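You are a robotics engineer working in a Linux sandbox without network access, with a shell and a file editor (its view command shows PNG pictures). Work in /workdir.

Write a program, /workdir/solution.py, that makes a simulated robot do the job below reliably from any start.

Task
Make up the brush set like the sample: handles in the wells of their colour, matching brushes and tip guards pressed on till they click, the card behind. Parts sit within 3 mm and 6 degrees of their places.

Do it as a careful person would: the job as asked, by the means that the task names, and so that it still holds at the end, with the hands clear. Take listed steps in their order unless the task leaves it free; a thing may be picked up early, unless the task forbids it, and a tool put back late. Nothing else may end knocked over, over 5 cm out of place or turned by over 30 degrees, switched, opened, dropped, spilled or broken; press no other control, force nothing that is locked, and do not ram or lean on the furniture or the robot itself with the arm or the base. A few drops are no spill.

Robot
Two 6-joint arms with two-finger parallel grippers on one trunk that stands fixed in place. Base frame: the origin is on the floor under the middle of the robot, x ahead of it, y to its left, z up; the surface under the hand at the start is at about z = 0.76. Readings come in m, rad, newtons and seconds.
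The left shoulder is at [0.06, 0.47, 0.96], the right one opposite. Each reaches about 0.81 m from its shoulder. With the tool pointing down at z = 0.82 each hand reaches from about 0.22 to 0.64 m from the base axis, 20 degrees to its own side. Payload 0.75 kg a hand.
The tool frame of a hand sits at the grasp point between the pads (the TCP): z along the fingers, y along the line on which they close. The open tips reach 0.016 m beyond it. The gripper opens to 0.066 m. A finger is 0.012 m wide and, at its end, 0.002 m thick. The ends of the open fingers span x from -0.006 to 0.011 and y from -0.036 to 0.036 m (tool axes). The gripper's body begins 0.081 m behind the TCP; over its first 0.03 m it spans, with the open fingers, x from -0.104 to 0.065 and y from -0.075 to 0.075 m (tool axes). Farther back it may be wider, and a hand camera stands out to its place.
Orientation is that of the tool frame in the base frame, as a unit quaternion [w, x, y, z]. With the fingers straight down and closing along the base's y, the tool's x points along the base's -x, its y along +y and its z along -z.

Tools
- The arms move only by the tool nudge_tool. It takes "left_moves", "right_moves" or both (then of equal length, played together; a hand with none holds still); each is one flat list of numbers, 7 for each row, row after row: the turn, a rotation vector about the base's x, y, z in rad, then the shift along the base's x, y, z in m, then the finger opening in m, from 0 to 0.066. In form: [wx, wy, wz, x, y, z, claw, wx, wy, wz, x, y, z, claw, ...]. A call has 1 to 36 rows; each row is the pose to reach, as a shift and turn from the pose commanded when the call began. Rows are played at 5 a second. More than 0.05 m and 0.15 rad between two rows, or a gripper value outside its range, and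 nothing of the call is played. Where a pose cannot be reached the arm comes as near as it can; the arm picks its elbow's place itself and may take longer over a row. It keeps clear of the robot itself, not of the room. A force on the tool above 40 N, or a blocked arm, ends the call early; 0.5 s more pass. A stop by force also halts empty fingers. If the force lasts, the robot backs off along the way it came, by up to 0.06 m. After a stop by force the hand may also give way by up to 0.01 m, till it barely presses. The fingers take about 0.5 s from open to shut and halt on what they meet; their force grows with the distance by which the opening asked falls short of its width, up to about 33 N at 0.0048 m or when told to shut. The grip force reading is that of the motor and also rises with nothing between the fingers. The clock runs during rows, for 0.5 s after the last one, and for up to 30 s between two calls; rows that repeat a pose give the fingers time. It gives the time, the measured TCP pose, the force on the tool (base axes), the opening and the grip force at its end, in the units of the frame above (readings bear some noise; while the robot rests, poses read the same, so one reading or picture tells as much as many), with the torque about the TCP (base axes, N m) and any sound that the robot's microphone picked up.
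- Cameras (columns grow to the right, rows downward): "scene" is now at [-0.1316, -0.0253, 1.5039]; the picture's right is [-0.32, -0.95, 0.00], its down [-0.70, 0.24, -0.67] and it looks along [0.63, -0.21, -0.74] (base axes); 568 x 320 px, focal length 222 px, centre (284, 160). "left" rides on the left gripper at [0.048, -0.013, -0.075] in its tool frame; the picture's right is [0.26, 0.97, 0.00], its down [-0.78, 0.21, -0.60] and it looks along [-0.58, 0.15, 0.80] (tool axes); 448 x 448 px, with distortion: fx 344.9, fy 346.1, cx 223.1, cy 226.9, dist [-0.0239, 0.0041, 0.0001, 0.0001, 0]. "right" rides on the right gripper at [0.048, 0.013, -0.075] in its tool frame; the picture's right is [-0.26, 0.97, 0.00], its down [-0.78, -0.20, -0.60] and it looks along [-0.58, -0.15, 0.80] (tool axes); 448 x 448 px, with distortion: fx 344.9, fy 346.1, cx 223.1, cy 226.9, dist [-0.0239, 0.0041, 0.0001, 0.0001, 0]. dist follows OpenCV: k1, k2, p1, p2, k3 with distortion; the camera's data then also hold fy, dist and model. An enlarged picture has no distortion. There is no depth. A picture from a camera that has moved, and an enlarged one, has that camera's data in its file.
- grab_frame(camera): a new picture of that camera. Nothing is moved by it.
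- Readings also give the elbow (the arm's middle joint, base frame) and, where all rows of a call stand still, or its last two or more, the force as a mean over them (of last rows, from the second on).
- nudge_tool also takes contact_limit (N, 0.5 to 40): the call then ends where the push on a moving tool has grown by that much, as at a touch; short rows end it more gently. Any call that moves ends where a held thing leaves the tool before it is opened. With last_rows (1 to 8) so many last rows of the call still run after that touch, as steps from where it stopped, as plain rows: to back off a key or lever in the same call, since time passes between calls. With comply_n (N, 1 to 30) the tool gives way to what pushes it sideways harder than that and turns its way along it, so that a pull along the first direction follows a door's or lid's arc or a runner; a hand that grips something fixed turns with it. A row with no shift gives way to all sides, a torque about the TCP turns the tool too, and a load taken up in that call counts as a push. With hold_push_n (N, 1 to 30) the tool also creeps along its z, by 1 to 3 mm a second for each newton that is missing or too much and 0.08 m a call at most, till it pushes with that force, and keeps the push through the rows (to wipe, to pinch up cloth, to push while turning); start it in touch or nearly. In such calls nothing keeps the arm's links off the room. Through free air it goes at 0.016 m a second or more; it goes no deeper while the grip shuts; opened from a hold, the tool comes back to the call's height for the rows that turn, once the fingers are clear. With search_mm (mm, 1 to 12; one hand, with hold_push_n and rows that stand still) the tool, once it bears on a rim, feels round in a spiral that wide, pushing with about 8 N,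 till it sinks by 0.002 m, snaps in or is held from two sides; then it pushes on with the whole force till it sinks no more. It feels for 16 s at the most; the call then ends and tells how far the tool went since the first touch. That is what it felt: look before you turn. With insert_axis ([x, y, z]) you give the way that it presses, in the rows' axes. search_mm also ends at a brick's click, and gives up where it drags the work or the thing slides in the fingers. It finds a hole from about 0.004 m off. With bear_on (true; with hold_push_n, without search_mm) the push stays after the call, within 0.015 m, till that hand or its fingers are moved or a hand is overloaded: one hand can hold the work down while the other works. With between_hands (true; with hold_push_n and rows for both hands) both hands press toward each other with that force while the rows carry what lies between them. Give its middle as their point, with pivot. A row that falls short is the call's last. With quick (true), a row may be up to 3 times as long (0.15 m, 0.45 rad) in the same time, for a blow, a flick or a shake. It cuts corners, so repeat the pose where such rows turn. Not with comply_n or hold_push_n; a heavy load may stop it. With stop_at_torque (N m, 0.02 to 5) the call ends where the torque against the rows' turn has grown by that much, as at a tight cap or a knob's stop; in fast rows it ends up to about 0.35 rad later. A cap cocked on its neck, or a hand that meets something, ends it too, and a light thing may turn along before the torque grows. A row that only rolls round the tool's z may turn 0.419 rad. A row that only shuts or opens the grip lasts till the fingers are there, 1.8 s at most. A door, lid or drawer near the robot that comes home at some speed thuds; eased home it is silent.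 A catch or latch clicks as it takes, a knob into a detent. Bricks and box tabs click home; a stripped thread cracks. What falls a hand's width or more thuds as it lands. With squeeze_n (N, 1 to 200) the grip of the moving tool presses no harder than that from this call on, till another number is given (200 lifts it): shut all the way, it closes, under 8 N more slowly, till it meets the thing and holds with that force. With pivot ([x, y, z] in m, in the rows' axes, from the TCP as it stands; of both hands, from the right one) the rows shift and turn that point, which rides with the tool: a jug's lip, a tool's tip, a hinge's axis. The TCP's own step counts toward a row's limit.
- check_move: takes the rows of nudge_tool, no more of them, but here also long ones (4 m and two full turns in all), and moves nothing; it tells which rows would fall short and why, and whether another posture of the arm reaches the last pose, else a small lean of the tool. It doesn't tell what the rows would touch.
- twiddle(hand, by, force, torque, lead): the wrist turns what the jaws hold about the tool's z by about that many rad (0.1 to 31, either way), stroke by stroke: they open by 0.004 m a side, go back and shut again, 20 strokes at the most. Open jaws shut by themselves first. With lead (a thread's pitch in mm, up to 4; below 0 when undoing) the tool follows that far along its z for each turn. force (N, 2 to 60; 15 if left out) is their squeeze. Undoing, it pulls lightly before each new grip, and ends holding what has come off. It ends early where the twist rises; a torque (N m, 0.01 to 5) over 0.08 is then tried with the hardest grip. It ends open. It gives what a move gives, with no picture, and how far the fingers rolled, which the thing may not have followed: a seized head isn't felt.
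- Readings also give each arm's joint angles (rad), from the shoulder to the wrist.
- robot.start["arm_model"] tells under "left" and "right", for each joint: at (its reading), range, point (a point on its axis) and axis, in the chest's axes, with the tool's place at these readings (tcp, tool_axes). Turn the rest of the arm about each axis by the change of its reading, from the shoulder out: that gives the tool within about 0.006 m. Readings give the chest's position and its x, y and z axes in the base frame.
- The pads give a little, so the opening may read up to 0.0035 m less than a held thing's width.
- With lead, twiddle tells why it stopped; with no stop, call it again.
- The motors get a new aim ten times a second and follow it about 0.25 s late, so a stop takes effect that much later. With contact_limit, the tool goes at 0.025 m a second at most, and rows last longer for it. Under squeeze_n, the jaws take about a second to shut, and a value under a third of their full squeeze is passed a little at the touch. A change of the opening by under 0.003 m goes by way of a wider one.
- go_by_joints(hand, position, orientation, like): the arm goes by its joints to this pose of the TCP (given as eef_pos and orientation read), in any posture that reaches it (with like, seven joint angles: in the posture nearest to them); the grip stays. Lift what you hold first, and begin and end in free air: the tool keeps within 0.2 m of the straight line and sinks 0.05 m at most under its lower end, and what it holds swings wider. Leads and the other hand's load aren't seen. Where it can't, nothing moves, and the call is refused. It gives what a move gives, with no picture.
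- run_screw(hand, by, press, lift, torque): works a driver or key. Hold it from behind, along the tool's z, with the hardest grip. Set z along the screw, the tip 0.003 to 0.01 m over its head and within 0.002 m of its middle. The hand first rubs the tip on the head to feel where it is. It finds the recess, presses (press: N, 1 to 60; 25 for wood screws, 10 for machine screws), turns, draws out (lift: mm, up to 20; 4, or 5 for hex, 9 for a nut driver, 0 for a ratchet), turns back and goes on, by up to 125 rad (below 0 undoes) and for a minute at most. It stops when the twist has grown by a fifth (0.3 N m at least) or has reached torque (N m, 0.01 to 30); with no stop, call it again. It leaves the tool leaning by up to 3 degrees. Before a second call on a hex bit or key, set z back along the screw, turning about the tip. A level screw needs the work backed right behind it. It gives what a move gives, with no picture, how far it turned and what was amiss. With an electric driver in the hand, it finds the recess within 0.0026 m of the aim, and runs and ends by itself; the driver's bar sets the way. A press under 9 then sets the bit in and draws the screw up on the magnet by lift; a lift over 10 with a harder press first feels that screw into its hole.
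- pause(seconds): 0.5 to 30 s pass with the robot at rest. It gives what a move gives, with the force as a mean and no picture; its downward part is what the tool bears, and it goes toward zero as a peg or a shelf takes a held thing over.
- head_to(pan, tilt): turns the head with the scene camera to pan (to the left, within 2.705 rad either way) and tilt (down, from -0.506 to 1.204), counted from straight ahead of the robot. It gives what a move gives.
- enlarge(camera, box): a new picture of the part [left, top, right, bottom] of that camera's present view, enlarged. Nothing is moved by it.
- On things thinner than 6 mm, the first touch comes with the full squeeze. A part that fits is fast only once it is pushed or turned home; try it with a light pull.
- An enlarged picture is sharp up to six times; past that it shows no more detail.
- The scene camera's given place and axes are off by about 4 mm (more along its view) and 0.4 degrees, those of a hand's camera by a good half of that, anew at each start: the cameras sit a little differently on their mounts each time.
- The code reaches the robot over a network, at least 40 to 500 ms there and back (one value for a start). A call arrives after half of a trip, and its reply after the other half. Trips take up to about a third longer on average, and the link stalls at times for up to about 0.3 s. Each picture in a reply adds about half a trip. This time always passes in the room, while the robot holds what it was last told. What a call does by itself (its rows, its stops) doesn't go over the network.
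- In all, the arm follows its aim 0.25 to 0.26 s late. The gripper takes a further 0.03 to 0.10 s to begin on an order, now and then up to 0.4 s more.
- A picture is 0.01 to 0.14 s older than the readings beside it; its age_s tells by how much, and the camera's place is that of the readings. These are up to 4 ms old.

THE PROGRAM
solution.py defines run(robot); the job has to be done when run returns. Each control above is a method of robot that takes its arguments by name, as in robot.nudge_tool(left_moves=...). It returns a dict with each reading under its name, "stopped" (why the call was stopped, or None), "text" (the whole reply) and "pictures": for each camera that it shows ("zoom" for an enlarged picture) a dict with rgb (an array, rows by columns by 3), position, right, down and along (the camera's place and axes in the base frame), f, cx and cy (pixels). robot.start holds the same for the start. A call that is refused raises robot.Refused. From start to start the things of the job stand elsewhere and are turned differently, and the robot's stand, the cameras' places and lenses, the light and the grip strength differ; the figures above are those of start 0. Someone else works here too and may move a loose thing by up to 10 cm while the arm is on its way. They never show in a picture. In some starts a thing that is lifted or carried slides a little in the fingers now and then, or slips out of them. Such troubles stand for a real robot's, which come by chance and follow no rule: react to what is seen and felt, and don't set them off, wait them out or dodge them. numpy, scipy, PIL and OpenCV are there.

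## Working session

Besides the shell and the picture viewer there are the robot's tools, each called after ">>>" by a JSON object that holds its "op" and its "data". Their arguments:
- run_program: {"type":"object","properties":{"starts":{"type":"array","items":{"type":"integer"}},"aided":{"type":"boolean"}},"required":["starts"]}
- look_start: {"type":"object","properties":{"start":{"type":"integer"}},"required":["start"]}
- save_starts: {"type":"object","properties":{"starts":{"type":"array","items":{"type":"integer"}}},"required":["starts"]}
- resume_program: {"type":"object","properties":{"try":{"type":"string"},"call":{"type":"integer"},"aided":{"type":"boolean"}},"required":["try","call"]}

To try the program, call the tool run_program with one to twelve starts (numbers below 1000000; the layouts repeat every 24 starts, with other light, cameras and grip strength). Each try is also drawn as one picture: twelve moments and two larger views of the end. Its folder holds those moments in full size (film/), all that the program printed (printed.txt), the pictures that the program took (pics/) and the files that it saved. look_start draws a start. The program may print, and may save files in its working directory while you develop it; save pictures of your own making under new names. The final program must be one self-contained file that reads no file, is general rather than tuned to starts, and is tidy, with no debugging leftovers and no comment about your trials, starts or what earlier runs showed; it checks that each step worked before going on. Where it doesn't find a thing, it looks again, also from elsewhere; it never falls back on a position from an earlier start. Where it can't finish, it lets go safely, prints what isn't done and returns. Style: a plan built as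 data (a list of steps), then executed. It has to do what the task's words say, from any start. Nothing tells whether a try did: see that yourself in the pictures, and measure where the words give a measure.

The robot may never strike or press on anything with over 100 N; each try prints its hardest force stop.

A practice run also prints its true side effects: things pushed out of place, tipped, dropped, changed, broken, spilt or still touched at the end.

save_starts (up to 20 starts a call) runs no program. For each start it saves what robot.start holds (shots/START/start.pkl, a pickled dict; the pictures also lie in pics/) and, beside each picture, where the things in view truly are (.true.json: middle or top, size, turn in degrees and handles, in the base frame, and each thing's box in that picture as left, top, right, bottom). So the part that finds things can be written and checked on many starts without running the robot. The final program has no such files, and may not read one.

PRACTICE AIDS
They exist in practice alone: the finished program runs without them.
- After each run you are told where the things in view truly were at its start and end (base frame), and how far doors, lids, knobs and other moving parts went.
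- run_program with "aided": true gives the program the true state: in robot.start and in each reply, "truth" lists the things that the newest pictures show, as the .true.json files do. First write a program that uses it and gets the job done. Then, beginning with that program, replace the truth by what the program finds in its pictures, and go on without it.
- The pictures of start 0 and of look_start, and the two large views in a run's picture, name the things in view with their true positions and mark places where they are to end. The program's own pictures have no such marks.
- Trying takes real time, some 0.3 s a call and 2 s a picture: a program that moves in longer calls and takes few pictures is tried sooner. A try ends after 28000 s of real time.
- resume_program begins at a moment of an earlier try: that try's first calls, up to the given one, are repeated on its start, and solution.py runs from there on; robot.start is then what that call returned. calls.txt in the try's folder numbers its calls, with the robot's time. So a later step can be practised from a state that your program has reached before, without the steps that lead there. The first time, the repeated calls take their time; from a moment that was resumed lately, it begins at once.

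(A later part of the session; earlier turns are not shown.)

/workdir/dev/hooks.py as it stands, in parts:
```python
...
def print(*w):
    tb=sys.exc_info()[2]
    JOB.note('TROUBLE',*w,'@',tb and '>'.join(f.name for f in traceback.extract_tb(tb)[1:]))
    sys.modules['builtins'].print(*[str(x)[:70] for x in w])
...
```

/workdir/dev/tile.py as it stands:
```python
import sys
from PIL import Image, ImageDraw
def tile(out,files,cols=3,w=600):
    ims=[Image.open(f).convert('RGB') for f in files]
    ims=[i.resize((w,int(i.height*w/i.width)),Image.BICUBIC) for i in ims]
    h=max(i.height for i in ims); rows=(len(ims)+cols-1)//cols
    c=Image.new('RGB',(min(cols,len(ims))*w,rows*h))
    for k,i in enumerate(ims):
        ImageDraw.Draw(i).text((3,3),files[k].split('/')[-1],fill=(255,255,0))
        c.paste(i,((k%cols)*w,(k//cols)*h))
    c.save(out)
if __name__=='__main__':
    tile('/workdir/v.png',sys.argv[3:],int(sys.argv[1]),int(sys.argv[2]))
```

```bash
cd /workdir; grep -n -B22 -A45 -m1 "TROUBLE" runs/022_start59/log.txt | grep -v shows | cut -c1-260
```

```text
289- 528.3 #290 found blue guard [0.3979,0.1314,0.7690] True 0 0.649
290- 528.3 #290 found red guard [0.3994,0.0773,0.7690] True 0 0.8502
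291- 528.3 #290 found yellow guard [0.3961,0.1855,0.7690] True 0 0.9497
292- 528.3 #290 found green guard [0.3947,0.2404,0.7690] True 0 0.6743
293- 528.3 #290 spots [0.3240,0.0080,0.7690] [0.4580,0.0040,0.7690] [0.4420,0.0680,0.7690] [0.4420,0.1040,0.7690]
294- 528.3 #290 CHECKPOINT
295- 528.3 #290 plan red guard right 0.8047 [1.1,1.0,0.9,-0.5,0.9,1.0] 0.016 None
296- 543.5 #292 sight red guard [0.3922,0.0764,0.7709] [-7.1,-0.8,1.9,0.0,0.4,0.1] 1
297- 547.0 #294 settle right 0 [0.1,-1.2,1.2] [-0.9,-6.0,5.5,3.2,-0.3,2.3] [0.0,0.0,0.0,0.0,0.0,0.0] [1.0,-1.0,1.0,-1.0,1.0,1.0]
298- 548.9 #295 settle right 1 [-0.4,-0.8,-0.0] [1.1,-2.0,3.5,3.2,-0.3,-4.7] [0.8,3.3,-3.8,-0.9,0.1,-2.7] [1.0,-1.0,1.0,-1.0,1.0,1.0]
299- 548.9 #296 sight red guard [0.3930,0.0765,0.7697] [0.1,-0.1,-0.5,-0.0,0.1,0.0] 0.9694
300- 550.5 #297   at e [-0.2,-0.9,1.0] w29.0 F [-4.9,-10.3,2.7] 
301- 552.0 #298   shut e [-0.9,-0.4,0.9] w11.1 F [-5.0,-9.2,2.2] 
302- 553.5 #299   up e [-0.5,-2.8,-6.1] w11.1 F [0.7,0.7,-3.8] 
303- 553.5 #300 held red guard [0.2,0.1,0.3,-0.2,0.2,0.1] 0.0111 0.9857
304- 557.6 #301   > nudge_tool stopped in row 11 (right hand): the held thing left the tool; the commanded pose is now the measured one heard: thud | stopped in row 11 (right hand): the held thing left the tool; the commanded pose is now the measured one
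305: 557.6 #301 TROUBLE the right arm was stopped: stopped in row 11 (right hand): the held thing left the tool; the commanded pose is now the measured one @ fit_next>deliver>insert>bring>travel>follow>play
306- 560.6 #303 CHECKPOINT
307- 560.6 #303 SURVEY
308- 566.5 #308 stand score 3.134
309- 566.5 #309 set [0.4,-0.3,1.3,0.4,-0.1,0.2] 0.7859
318- 566.5 #310 found blue guard [0.3980,0.1314,0.7690] True 0 0.645
319- 566.5 #310 found red guard [0.5498,0.1332,0.7751] False 0 0.8846
320- 566.5 #310 found yellow guard [0.3962,0.1856,0.7690] True 0 0.9489
321- 566.5 #310 found green guard [0.3947,0.2403,0.7690] True 0 0.6859
322- 566.5 #310 spots [0.3240,0.0060,0.7690] [0.4560,0.0040,0.7690] [0.3160,-0.0900,0.7690] [0.4220,0.0700,0.7690] [0.4400,0.1020,0.7690]
323- 566.5 #310 CHECKPOINT
324- 566.5 #310 plan blue guard left 1.076 [1.0,0.6,1.8,-0.8,0.6,1.6] 0.016 None
325- 582.2 #313 sight blue guard [0.3926,0.1299,0.7731] [-5.4,-1.6,4.1,0.1,0.5,-0.0] 0.9902
326- 585.7 #315 settle left 0 [-0.1,0.6,-0.3] [-0.7,1.0,0.9,1.4,-2.1,-0.6] [0.0,0.0,0.0,0.0,0.0,0.0] [1.0,-1.0,1.0,1.0,1.0,-1.0]
327- 585.7 #316 sight blue guard [0.3937,0.1297,0.7719] [-0.4,-0.3,0.1,-0.0,0.2,-0.1] 0.9697
328- 587.3 #317   at e [-0.3,0.6,0.3] w28.7 F [-3.6,4.2,2.1] 
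329- 588.7 #318   shut e [0.5,0.6,-0.2] w11.3 F [-3.0,4.3,3.4] 
330- 590.2 #319   up e [0.8,2.5,-1.8] w11.3 F [0.1,-0.2,-5.1] 
331- 590.2 #320 held blue guard [-0.6,0.8,-0.4,-0.4,-0.5,0.2] 0.0113 0.9677
332- 595.5 #322 held blue guard [0.2,-1.2,0.6,0.0,0.1,-0.0] 0.0113 0.9219
333- 601.3 #325 watch [-9.9,1.6] beside 0.9782 surprise 1.181 [-1.1,0.2]
334- 612.4 #328 watch [-0.1,10.0] beside -3.534 surprise 1.717 [-0.9,1.9]
335- 614.9 #329 settle left 0 [0.3,0.1,2.1] [0.7,-4.6,4.3,-1.9,-6.8,2.0] [0.0,0.0,0.0,0.0,0.0,0.0] [-1.0,-1.0,-1.0,1.0,1.0,-1.0]
336- 614.9 #329   over e [0.3,0.1,2.1] w11.3 F [0.6,-0.4,2.4] off [-0.5,1.8,6.2]
337- 616.4 #330   enter e [0.0,-0.2,2.1] w11.3 F [1.3,-0.6,2.3] off [-0.8,1.6,-1.9]
338- 617.5 #331   > nudge_tool None heard: snap
339- 617.5 #331   enter e [0.8,-1.2,3.7] w11.3 F [3.1,-4.9,7.7] off [0.1,0.4,-3.2]
340- 621.5 #335 sight blue guard [0.3987,-0.0491,0.9645] [-0.5,1.9,0.2,0.2,0.3,-0.1] 1
341- 621.5 #335 fitted blue guard [-0.5,2.3,5.0,1.1,-1.0,-160.0]
342- 621.5 #335 CHECKPOINT
343- 621.5 #335 plan green guard left 3.157 [0.3,0.4,2.3,-1.5,-0.5,0.8] 0.016 None
344- 637.0 #338 sight green guard [0.3897,0.2435,0.7717] [-5.0,3.2,2.7,0.4,-0.3,0.1] 0.7723
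345- 640.6 #340 settle left 0 [-1.4,1.5,-1.2] [-0.4,-0.4,3.6,0.4,2.7,-3.0] [0.0,0.0,0.0,0.0,0.0,0.0] [-1.0,-1.0,1.0,-1.0,-1.0,1.0]
346- 642.5 #341 settle left 1 [-0.9,0.1,-0.3] [-2.4,1.6,-0.4,-6.6,-4.3,6.0] [0.5,0.4,-3.3,-1.0,-2.1,3.5] [-1.0,-1.0,1.0,-1.0,-1.0,1.0]
347- 642.5 #342 sight green guard [0.3897,0.2417,0.7709] [-0.5,-0.7,0.0,0.0,-0.0,0.0] 0.5204
348- 644.3 #343   at e [-0.4,0.3,-1.0] w29.3 F [-4.6,2.3,3.2] 
349- 645.9 #344   shut e [-0.1,-0.5,-0.8] w11.0 F [-4.3,1.3,1.9] 
350- 648.1 #345   up e [-1.4,-1.5,0.4] w11.0 F [-0.8,-0.2,-4.9] 
```

```bash
cd /workdir; grep -n -A200 "plan green guard" runs/022_start67/log.txt | grep -E "TROUBLE|plan|found|sight" | cut -c1-200 | sed -n 1,30p; ls runs/022_start67/fits | awk -F_ '$2+0>=337' | head -60 | tr '\n' ' '
```

```text
353: 623.9 #345 plan green guard left 3.306 [0.5,0.3,2.5,-1.4,-0.6,0.6] 0.016 None
354- 638.7 #348 sight green guard [0.3109,0.2220,0.7696] [-2.4,0.1,0.6,-0.1,0.5,-0.0] 0.7857
357- 644.2 #352 sight green guard [0.3119,0.2221,0.7695] [0.8,0.4,0.1,-0.0,0.2,-0.0] 0.79
386- 710.7 #393 sight green guard [0.4010,-0.1135,0.9630] [-1.2,-1.7,0.0,0.1,0.1,0.0] 0.9897
389- 710.7 #393 plan None None 40 None None None
390- 718.2 #396 found yellow guard [0.3900,0.2093,0.7690] True 0 0.9479
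391- 722.9 #398 sight yellow guard [0.3902,0.2094,0.7707] [1.5,-0.6,-1.4,0.0,0.1,-0.0] 0.4615
393- 722.9 #398 plan yellow guard left 2.643 [0.3,0.6,1.9,0.9,0.9,-2.3] 0.016 None
394- 726.8 #400 TROUBLE the yellow guard is not where it was @ fit_next>grasp>sight
410- 735.1 #408 found yellow guard [0.3888,0.2097,0.7690] True 0 0.8271
413- 735.1 #408 plan None None 40 None None None
414- 745.6 #410 found yellow guard [0.3901,0.2088,0.7690] True 0 0.9538
415- 750.5 #412 sight yellow guard [0.3901,0.2089,0.7702] [1.1,-0.3,-1.2,-0.0,0.0,-0.0] 0.4744
417- 750.5 #412 plan yellow guard left 2.675 [0.4,0.5,2.0,1.1,0.8,-2.2] 0.016 None
418- 754.4 #414 TROUBLE the yellow guard is not where it was @ fit_next>grasp>sight
434- 762.2 #422 found yellow guard [0.3887,0.2096,0.7690] True 0 0.8235
437- 762.2 #422 plan None None 40 None None None
438- 772.1 #424 found yellow guard [0.3900,0.2089,0.7690] True 0 0.9515
439- 776.8 #426 sight yellow guard [0.3900,0.2089,0.7701] [1.3,-0.4,-1.6,0.1,0.0,-0.0] 0.4615
441- 776.8 #426 plan yellow guard left 2.672 [0.4,0.5,2.0,1.1,0.8,-2.2] 0.016 None
442- 780.5 #428 sight yellow guard [0.3896,0.2099,0.7704] [-0.4,1.0,0.3,-0.0,0.0,-0.0] 0.4082
444- 784.2 #431 TROUBLE the yellow guard is not where it was @ fit_next>grasp>sight
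460- 792.2 #439 found yellow guard [0.3887,0.2103,0.7690] True 0 0.8348
463- 792.2 #439 plan None None 40 None None None
464- 802.4 #441 found yellow guard [0.3897,0.2095,0.7690] True 0 0.9475
465- 807.1 #443 sight yellow guard [0.3895,0.2098,0.7701] [1.1,-0.3,-1.9,0.1,0.0,-0.0] 0.4744
467- 807.1 #443 plan yellow guard left 2.647 [0.3,0.6,1.9,0.9,0.9,-2.3] 0.016 None
468- 810.5 #445 TROUBLE the yellow guard is not where it was @ fit_next>grasp>sight
484- 819.2 #453 found yellow guard [0.3889,0.2104,0.7690] True 0 0.8654
487- 819.2 #453 plan None None 40 None None None
111_337.jpg 112_344.jpg 113_345.jpg 114_345.jpg 115_345.jpg 116_348.jpg 117_352.jpg 118_356.jpg 119_356.jpg 120_356.jpg 121_356.jpg 122_356.jpg 123_356.jpg 124_356.jpg 125_356.jpg 126_359.jpg 127_359.jpg 128_359.jpg 129_359.jpg 130_359.jpg 131_359.jpg 132_359.jpg 133_359.jpg 134_361.jpg 135_362.jpg 136_364.jpg 137_365.jpg 138_370.jpg 139_370.jpg 140_370.jpg 141_370.jpg 142_370.jpg 143_370.jpg 144_370.jpg 145_370.jpg 146_376.jpg 147_378.jpg 148_379.jpg 149_381.jpg 150_382.jpg 151_393.jpg 152_396.jpg 153_398.jpg 154_400.jpg 155_407.jpg 156_408.jpg 157_408.jpg 158_408.jpg 159_410.jpg 160_412.jpg 161_414.jpg 162_421.jpg 163_422.jpg 164_422.jpg 165_422.jpg 166_424.jpg 167_426.jpg 168_428.jpg 169_431.jpg 170_438.jpg 
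```

View /workdir/runs/022_start67/film.png

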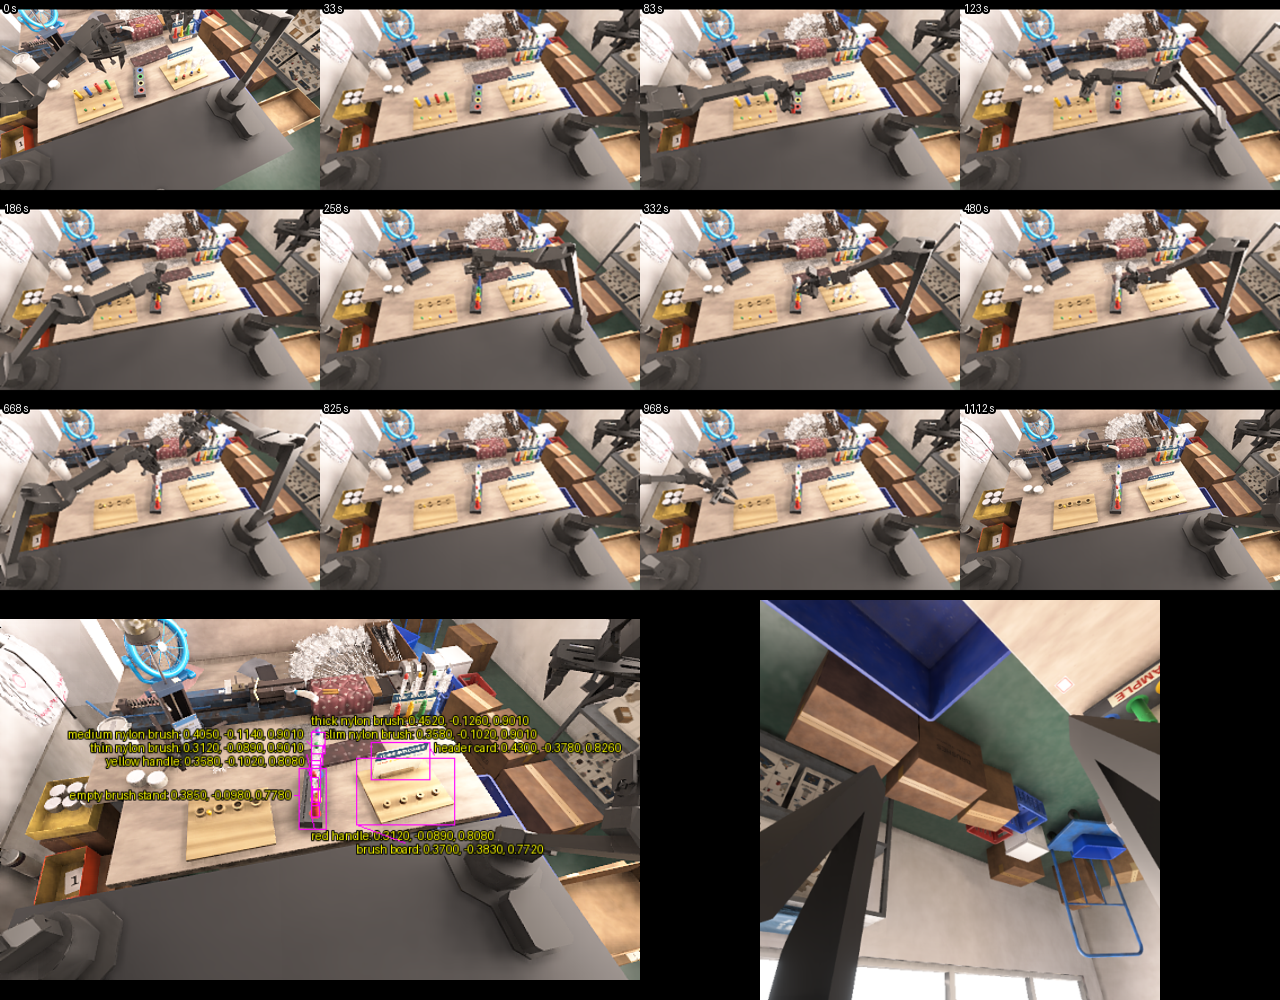

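```bash
cd /workdir; cd runs/022_start67/fits; python3 /workdir/dev/tile.py 3 520 152_396.jpg 153_398.jpg 154_400.jpg 168_428.jpg 169_431.jpg 117_352.jpg; cat /workdir/src/c_vision.py
```

```text
# ---------------------------------------------------------------- pictures

COLOURS = ("red", "yellow", "green", "blue")
PALEST = 0.35          # the least vividness that a glossy surface has


def given_pose(data):
    left, _, right = np.linalg.svd(np.array([data["right"], data["down"], data["along"]], float).T)
    return frame(left @ right, data["position"])


def vividness(rgb, colour):
    """How strongly pixels show a colour; above 1 they have it for sure."""
    r, g, b = np.moveaxis(np.asarray(rgb, np.float32), -1, 0)
    if colour == "red":
        return np.minimum((r - g) / (0.4 * r + 4), (r - b) / (0.42 * r + 4)) * (g - b < 0.27 * (r - b))
    if colour == "yellow":
        return (g - b) / (0.46 * g + 5) * ((g > 0.57 * r) & (g < 1.05 * r))
    if colour == "green":
        return np.minimum(g - r, g - b) / (0.2 * g + 4)
    if colour == "blue":
        return np.minimum((b - r) / (0.28 * b + 4), (b - g) / (0.17 * b + 3))
    return np.minimum((b - r) / (0.2 * b + 4), (g - r) / (0.15 * g + 1))      # the card's dark blue band


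class Picture:
    def __init__(self, data, pose):
        self.rgb = np.ascontiguousarray(data["rgb"], np.uint8)
        self.values = self.rgb.astype(np.float32)
        self.size = np.array(self.rgb.shape[1::-1])
        self.given, self.pose = given_pose(data), pose
        self.focal = np.array([data["f"], data.get("fy", data["f"])], float)
        self.centre = np.array([data["cx"], data["cy"]], float)
        self.dist = np.array(data.get("dist", np.zeros(2)), float)
        self.masks = {}
        self.covered = np.zeros(self.rgb.shape[:2], np.uint8)

    def project(self, points):
        local = carry(inverse(self.pose), points)
        flat = local[..., :2] / np.maximum(local[..., 2:], 0.01)
        r2 = np.minimum((flat ** 2).sum(-1, keepdims=True), 1.5)
        return flat * (1 + self.dist[0] * r2 + self.dist[1] * r2 ** 2) * self.focal + self.centre

    def rays(self, pixels):
        flat = bent = (np.asarray(pixels, float) - self.centre) / self.focal
        for _ in range(3):
            r2 = (flat ** 2).sum(-1, keepdims=True)
            flat = bent / (1 + self.dist[0] * r2 + self.dist[1] * r2 ** 2)
        return np.concatenate([flat, np.ones_like(r2)], -1) @ self.pose[:3, :3].T

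    def at_height(self, pixels, z):
        rays, eye = self.rays(pixels), self.pose[:3, 3]
        return eye + rays * (z - eye[2]) / np.minimum(rays[..., 2:], -1e-3)

    def shows(self, pixels, border=2):
        inside = np.clip(pixels, border, self.size - 1 - border)
        return np.all(inside == pixels, -1) & (self.at(self.covered, inside) == 0)

    def at(self, layer, pixels):
        """The values of an array of the picture's size at the nearest pixels."""
        nearest = np.clip(np.round(pixels).astype(int), 0, self.size - 1)
        return layer[nearest[..., 1], nearest[..., 0]]

    def behind(self, bodies):
        """The picture with convex bodies, each a set of points, marked as covering it."""
        out = copy.copy(self)
        out.covered = self.covered.copy()
        for points in bodies:
            pixels = np.clip(self.project(points), -5000, 5000).astype(np.int32)
            if carry(inverse(self.pose), points)[:, 2].min() > 0:
                cv2.fillConvexPoly(out.covered, cv2.convexHull(pixels), 1)
        return out

    def sample(self, pixels):
        pixels = pixels.astype(np.float32)
        return cv2.remap(self.values, pixels[..., 0], pixels[..., 1], cv2.INTER_LINEAR,
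                         borderMode=cv2.BORDER_REPLICATE)

    def mask(self, colour):
        if colour not in self.masks:
            self.masks[colour] = vividness(cv2.GaussianBlur(self.values, (0, 0), 0.6), colour) > 1
        return self.masks[colour]

    def scale(self, point):
        """Pixels to a metre at a point."""
        return self.focal[0] / max((point - self.pose[:3, 3]) @ self.pose[:3, 2], 0.02)

    def edges(self, pixels, normals, colour, reach, gloss):
        """How far along each outward normal the colour ends, and where it was found to.

        A shiny rim may hide the colour for the last gloss pixels. With no colour, any edge will do.
        """
        steps = np.arange(-2 * int(reach + gloss + 3), 2 * int(reach + 3) + 1) / 2
        profile = self.sample(pixels[:, None] + normals[:, None] * steps[:, None])
        slope = np.linalg.norm(np.roll(profile, -1, 1) - np.roll(profile, 1, 1), axis=-1)
        score = slope * (np.abs(steps) <= reach)
        if colour:
            vivid = vividness(profile, colour)
            coloured = vivid > np.clip(0.7 * np.percentile(vivid, 90, axis=1, keepdims=True), PALEST, 1)
            score *= np.any([np.roll(coloured, k, 1) for k in range(4, 5 + int(2 * gloss))], 0)
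            score *= ~np.roll(coloured, -4, 1)
        else:
            score = np.minimum(score, 30 + 0.05 * score) * (slope >= np.maximum(np.roll(slope, 1, 1), np.roll(slope, -1, 1)))
            slope = np.minimum(slope, 30 + 0.05 * slope)
        best = (score / (1 + (steps / reach) ** 2)).argmax(1)
        rows = np.arange(len(best))[:, None]
        around = np.clip(best[:, None] + np.arange(-3, 4), 0, len(steps) - 1)
        peak = score[rows[:, 0], best]
        weights = np.maximum(slope[rows, around] - 0.4 * peak[:, None], 0) + 1e-9
        return (weights * steps[around]).sum(1) / weights.sum(1), peak > 8


def circle(radius, centre, count=48):
    angles = np.arange(count) * 2 * np.pi / count
    return np.c_[np.cos(angles), np.sin(angles), 0 * angles] * radius + centre


def fit_edges(pic, pose, spread, borders, first_reach=2.5 * MM):
    """Fits a pose to colour edges.

    spread is the covariance of the pose's twist; borders(pic, pose) lists (colour, points,
    next points), each pair a short piece of edge with the colour on its right in the picture.
    Returns the pose, the picture's information about it and the share of the edges that fit.
    """
    prior, start = np.linalg.inv(spread), pose
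    information, share = np.zeros((6, 6)), 0.0
    scale = pic.scale(pose[:3, 3])
    for least, span in ((4, first_reach), (3, 1.2 * MM), (2, 0.6 * MM), (2, 0.5 * MM)):
        reach = max(least, span * scale)
        points, normals, targets, count = [], [], [], 0
        for colour, here, there in borders(pic, pose):
            pixels = pic.project(carry(pose, here))
            along = pic.project(carry(pose, there)) - pixels
            normal = along[:, ::-1] * [1, -1] / (np.linalg.norm(along, axis=1, keepdims=True) + 1e-9)
            pixels, here = pixels + along / 2, (here + there) / 2
            seen = pic.shows(pixels, 4)
            if seen.any():
                offset, found = pic.edges(pixels[seen], normal[seen], colour, reach, 0.7 * MM * scale)
                points.append(here[seen][found])
                normals.append(normal[seen][found])
                targets.append((pixels[seen] + normal[seen] * offset[:, None])[found])
                count += int(seen.sum())
        if sum(map(len, points)) < 10:
            return start, np.zeros((6, 6)), 0.0
        points, normals, targets = np.vstack(points), np.vstack(normals), np.vstack(targets)
        noise = max(0.35, reach / 5)
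        swell, unsure = 0.0, 0.3 + 0.06 * MM * scale       # blur and gloss shift all edges alike
        for _ in range(4):
            world = carry(pose, points)
            pixels = pic.project(world)
            miss = ((targets - pixels) * normals).sum(1)
            push = np.stack([((pic.project(world + d) - pixels) * normals).sum(1) / 1e-5
                             for d in np.eye(3) * 1e-5], 1)
            rows = np.c_[push, np.cross(world - pose[:3, 3], push)]
            weights = 1 / (1 + ((miss - swell) / (1.5 * noise)) ** 2) ** 2 / (4 * noise ** 2)
            total, alike = weights.sum() + unsure ** -2, weights @ rows
            swell = weights @ miss / total
            information = rows.T @ (rows * weights[:, None]) - np.outer(alike, alike) / total
            pull = rows.T @ (weights * (miss - swell)) + prior @ twist_to(pose, start)
            pose = twisted(pose, np.linalg.solve(information + prior, pull))
        share = float((np.abs(miss) < max(0.9, 0.3 * MM * scale)).sum() / count)
    return pose, information, share


def likely_shifts(pic, pose, spread, point, most):
    """A grid of the shifts in the picture that a point of an unsure pose may have.

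    Also returns how unlikely each is, and the matrix that turns a shift into the pose's twist.
    """
    push = (pic.project(point + np.eye(3) * 1e-5) - pic.project(point)).T / 1e-5
    push = push @ np.c_[np.eye(3), -np.cross(np.eye(3), point - pose[:3, 3])]
    seen = push @ spread @ push.T + 4 * np.eye(2)
    span = np.minimum(3.5 * np.sqrt(np.diag(seen)), most).astype(int)
    shifts = np.stack(np.meshgrid(*(np.arange(-s, s + 1) for s in span)), -1)
    return shifts, (shifts @ np.linalg.inv(seen) * shifts).sum(-1), spread @ push.T @ np.linalg.inv(seen)


def line_up(pic, pose, spread, colour, outlines, hiding=()):
    """Shifts a pose till its outlines in the picture cover the likeliest patch of its colour.

    The bodies in hiding lie in front of it and shift with it.
    """
    points, pixels = (np.vstack(v) for v in zip(*outlines))
    middle = carry(pose, points.mean(0))
    shifts, costs, twists = likely_shifts(pic, pose, spread, middle, 250)
    band = int(max(2, 2.5 * MM * pic.scale(middle)))
    corner = np.floor(pixels.min(0)).astype(int) - band
    if np.ptp(pixels, axis=0).max() > 2 * pic.size.max():
        return pose
    shape = np.zeros(np.ceil(pixels.max(0) - corner).astype(int)[::-1] + band + 1, np.uint8)
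    for _, outline in outlines:
        cv2.fillConvexPoly(shape, np.round(outline - corner).astype(np.int32), 1)
    template = 2.0 * shape - cv2.dilate(shape, np.ones((2 * band + 1,) * 2))
    for body in hiding:
        cv2.fillConvexPoly(template, cv2.convexHull((pic.project(body) - corner).astype(np.int32)), 0)
    span = shifts[-1, -1]
    votes = ((pic.mask(colour) - 0.35) * (pic.covered == 0)).astype(np.float32)
    window = cv2.warpAffine(votes, np.c_[np.eye(2), span - corner],
                            tuple(int(v) for v in np.array(shape.shape[::-1]) + 2 * span))
    match = cv2.matchTemplate(window, template.astype(np.float32), cv2.TM_CCORR) / shape.sum()
    return twisted(pose, twists @ shifts.reshape(-1, 2)[(match - 0.015 * costs).argmax()])


def snap_to_edges(pic, poses, spread, borders):
    """Of some poses, each free to shift across the picture, the one whose borders lie on edges best."""
    blurred, best = cv2.GaussianBlur(pic.values, (0, 0), 1.0), (-np.inf, poses[0])
    slopes = np.stack([cv2.Sobel(blurred, cv2.CV_32F, *order) / 8 for order in ((1, 0), (0, 1))], -1)
    for rank, pose in enumerate(poses):
        (_, here, there), = borders(pic, pose)
        pixels = pic.project(carry(pose, here))
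        normals = (pic.project(carry(pose, there)) - pixels)[:, ::-1] * [1, -1]
        shown = pic.shows(pixels, 4)
        if shown.sum() > 20:
            pixels, normals = pixels[shown], normals[shown] / np.linalg.norm(normals[shown], axis=1)[:, None]
            shifts, costs, twists = likely_shifts(pic, pose, spread, carry(pose, here.mean(0)), 35)
            shifts, costs = shifts.reshape(-1, 2), costs.ravel()
            across = np.linalg.norm((pic.at(slopes, pixels + shifts[:, None]) * normals[:, None]).sum(-1), axis=-1)
            match = np.minimum(across / 8, 1).mean(1) - 0.01 * costs - 0.002 * rank
            if match.max() > best[0]:
                best = match.max(), twisted(pose, twists @ shifts[match.argmax()])
    return best[1]


def spread_of(shift, turns):
    return np.diag(np.r_[np.ones(3) * shift, np.ones(3) * turns] ** 2)
```

View /workdir/v.png

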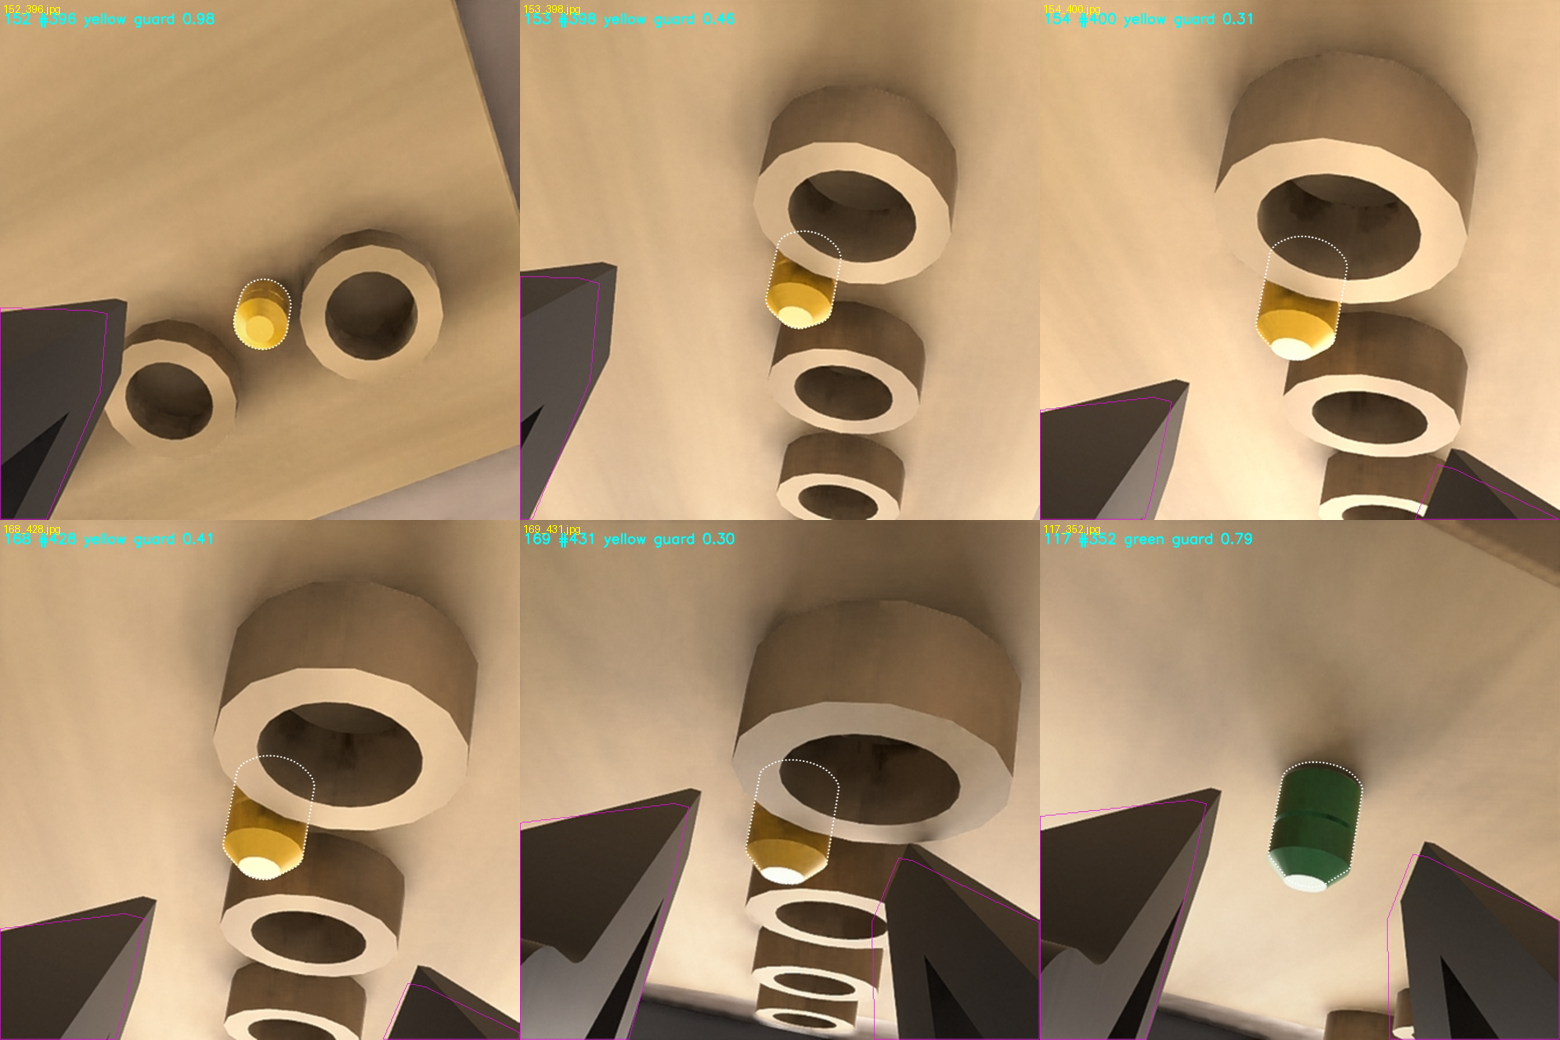

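```bash
cd /workdir; grep -n -A400 "plan green guard" runs/022_start59/log.txt | grep -E "TROUBLE|plan|found|sight|CHECK|spots" | cut -c1-200 | sed -n 8,40p; cd runs/022_start59/fits; ls | awk -F_ '$2+0>=380' | head -12 | tr '\n' ' '; python3 /workdir/dev/tile.py 3 520 $(ls | awk -F_ '$2+0>=385' | head -6)
```

```text
367- 703.8 #371 sight yellow guard [0.3931,0.1838,0.7710] [-0.5,-0.9,0.2,-0.1,0.1,0.1] 0.9286
374- 718.8 #382 sight yellow guard [0.3239,0.0045,0.7658] [-0.3,-0.1,-1.2,0.5,0.0,0.0] 0.9592
375- 718.8 #382 CHECKPOINT
376- 718.8 #382 plan yellow guard right 0.6567 [1.1,0.7,1.5,-0.2,0.6,0.6] 0.016 None
377- 731.9 #385 sight yellow guard [0.3218,0.0043,0.7642] [-2.1,-0.2,-1.6,0.3,-0.0,-0.1] 0.9796
381- 739.3 #390 sight yellow guard [0.3226,0.0048,0.7614] [-0.1,-0.0,-1.4,0.0,0.0,0.1] 1
396- 779.3 #412 sight yellow guard [0.4236,-0.1467,0.9623] [1.5,-0.1,0.7,0.2,0.1,-0.1] 0.9691
398- 779.3 #412 CHECKPOINT
399- 779.3 #412 plan None None 40 None None None
400- 789.0 #415 found red guard [0.5465,0.1316,0.7751] False 0 0.98
401- 795.0 #417 sight red guard [0.5466,0.1319,0.7756] [0.2,0.4,0.3,-1.6,-0.6,-0.2] 0.9875
402- 795.0 #417 CHECKPOINT
403- 795.0 #417 plan None None 40 None None None
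404- 795.0 #417 TROUBLE no hand can get at the red guard @ fit_next
405- 804.0 #418 CHECKPOINT
420- 809.4 #425 found red guard [0.5490,0.1316,0.7751] False 0 0.8772
421- 809.4 #425 spots [0.3240,0.0060,0.7690] [0.4580,0.0040,0.7690] [0.4220,0.0700,0.7690] [0.4220,0.1060,0.7690]
422- 809.4 #425 CHECKPOINT
423- 809.4 #425 plan None None 40 None None None
424- 820.0 #427 found red guard [0.5465,0.1317,0.7751] False 0 0.9794
425- 826.1 #429 sight red guard [0.5462,0.1318,0.7756] [-0.2,0.2,0.1,-1.0,-0.9,-0.2] 0.975
426- 826.1 #429 CHECKPOINT
427- 826.1 #429 plan None None 40 None None None
428- 826.1 #429 TROUBLE no hand can get at the red guard @ fit_next
429- 833.6 #430 CHECKPOINT
444- 839.0 #437 found red guard [0.5490,0.1316,0.7751] False 0 0.8772
445- 839.0 #437 spots [0.3240,0.0060,0.7690] [0.4580,0.0040,0.7690] [0.4220,0.0700,0.7690] [0.3160,-0.1020,0.7690] [0.4220,0.1060,0.7690]
446- 839.0 #437 CHECKPOINT
447- 839.0 #437 plan None None 40 None None None
448- 850.5 #439 found red guard [0.5468,0.1315,0.7751] False 0 0.979
449- 856.8 #441 sight red guard [0.5466,0.1318,0.7754] [-0.2,0.3,0.2,-0.6,-1.4,-0.1] 0.9625
450- 856.8 #441 CHECKPOINT
451- 856.8 #441 plan None None 40 None None None
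129_382.jpg 130_385.jpg 131_390.jpg 132_394.jpg 133_396.jpg 134_398.jpg 135_399.jpg 136_401.jpg 137_402.jpg 138_412.jpg 139_415.jpg 140_415.jpg 
```

View /workdir/v.png

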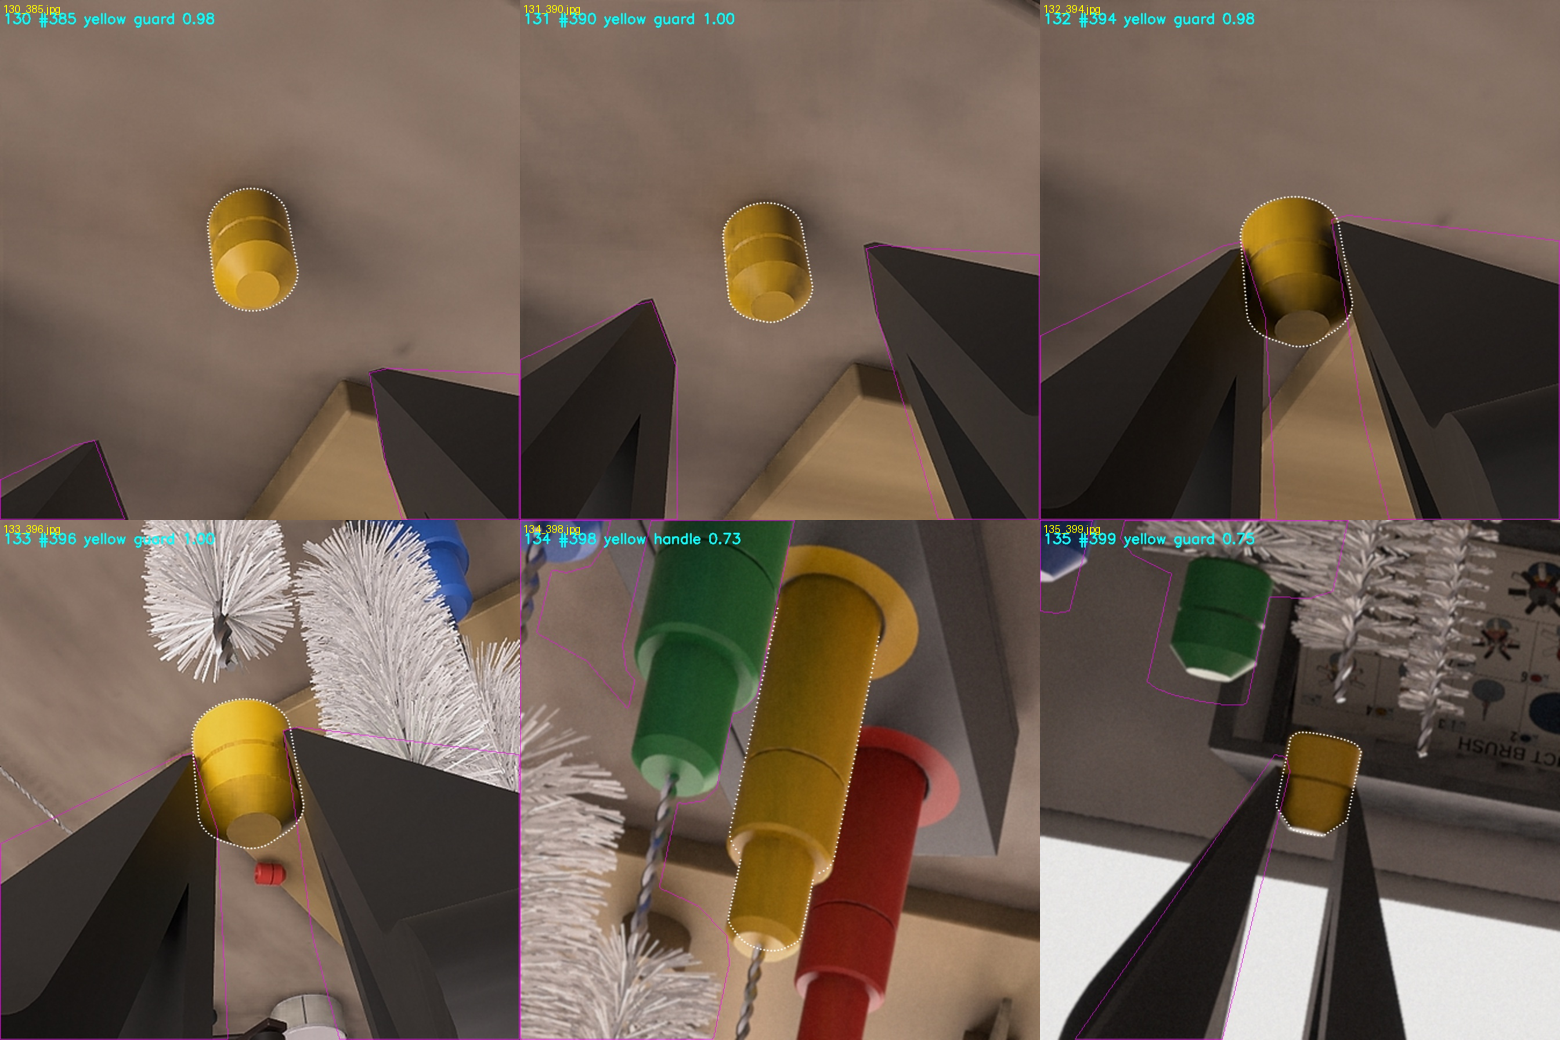

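```bash
cd /workdir/runs/022_start59; python3 - <<'E'
import glob
print(sorted(glob.glob('fits/*_41[5-7].jpg')), sorted(glob.glob('fits/*_425.jpg')))
E
cd fits; python3 /workdir/dev/tile.py 2 780 139_415.jpg $(ls *_417.jpg | head -1) $(ls *_425.jpg | head -1) $(ls *_310.jpg | head -1)
```

```text
['fits/139_415.jpg', 'fits/140_415.jpg', 'fits/141_417.jpg'] ['fits/143_425.jpg', 'fits/144_425.jpg', 'fits/145_425.jpg']
```

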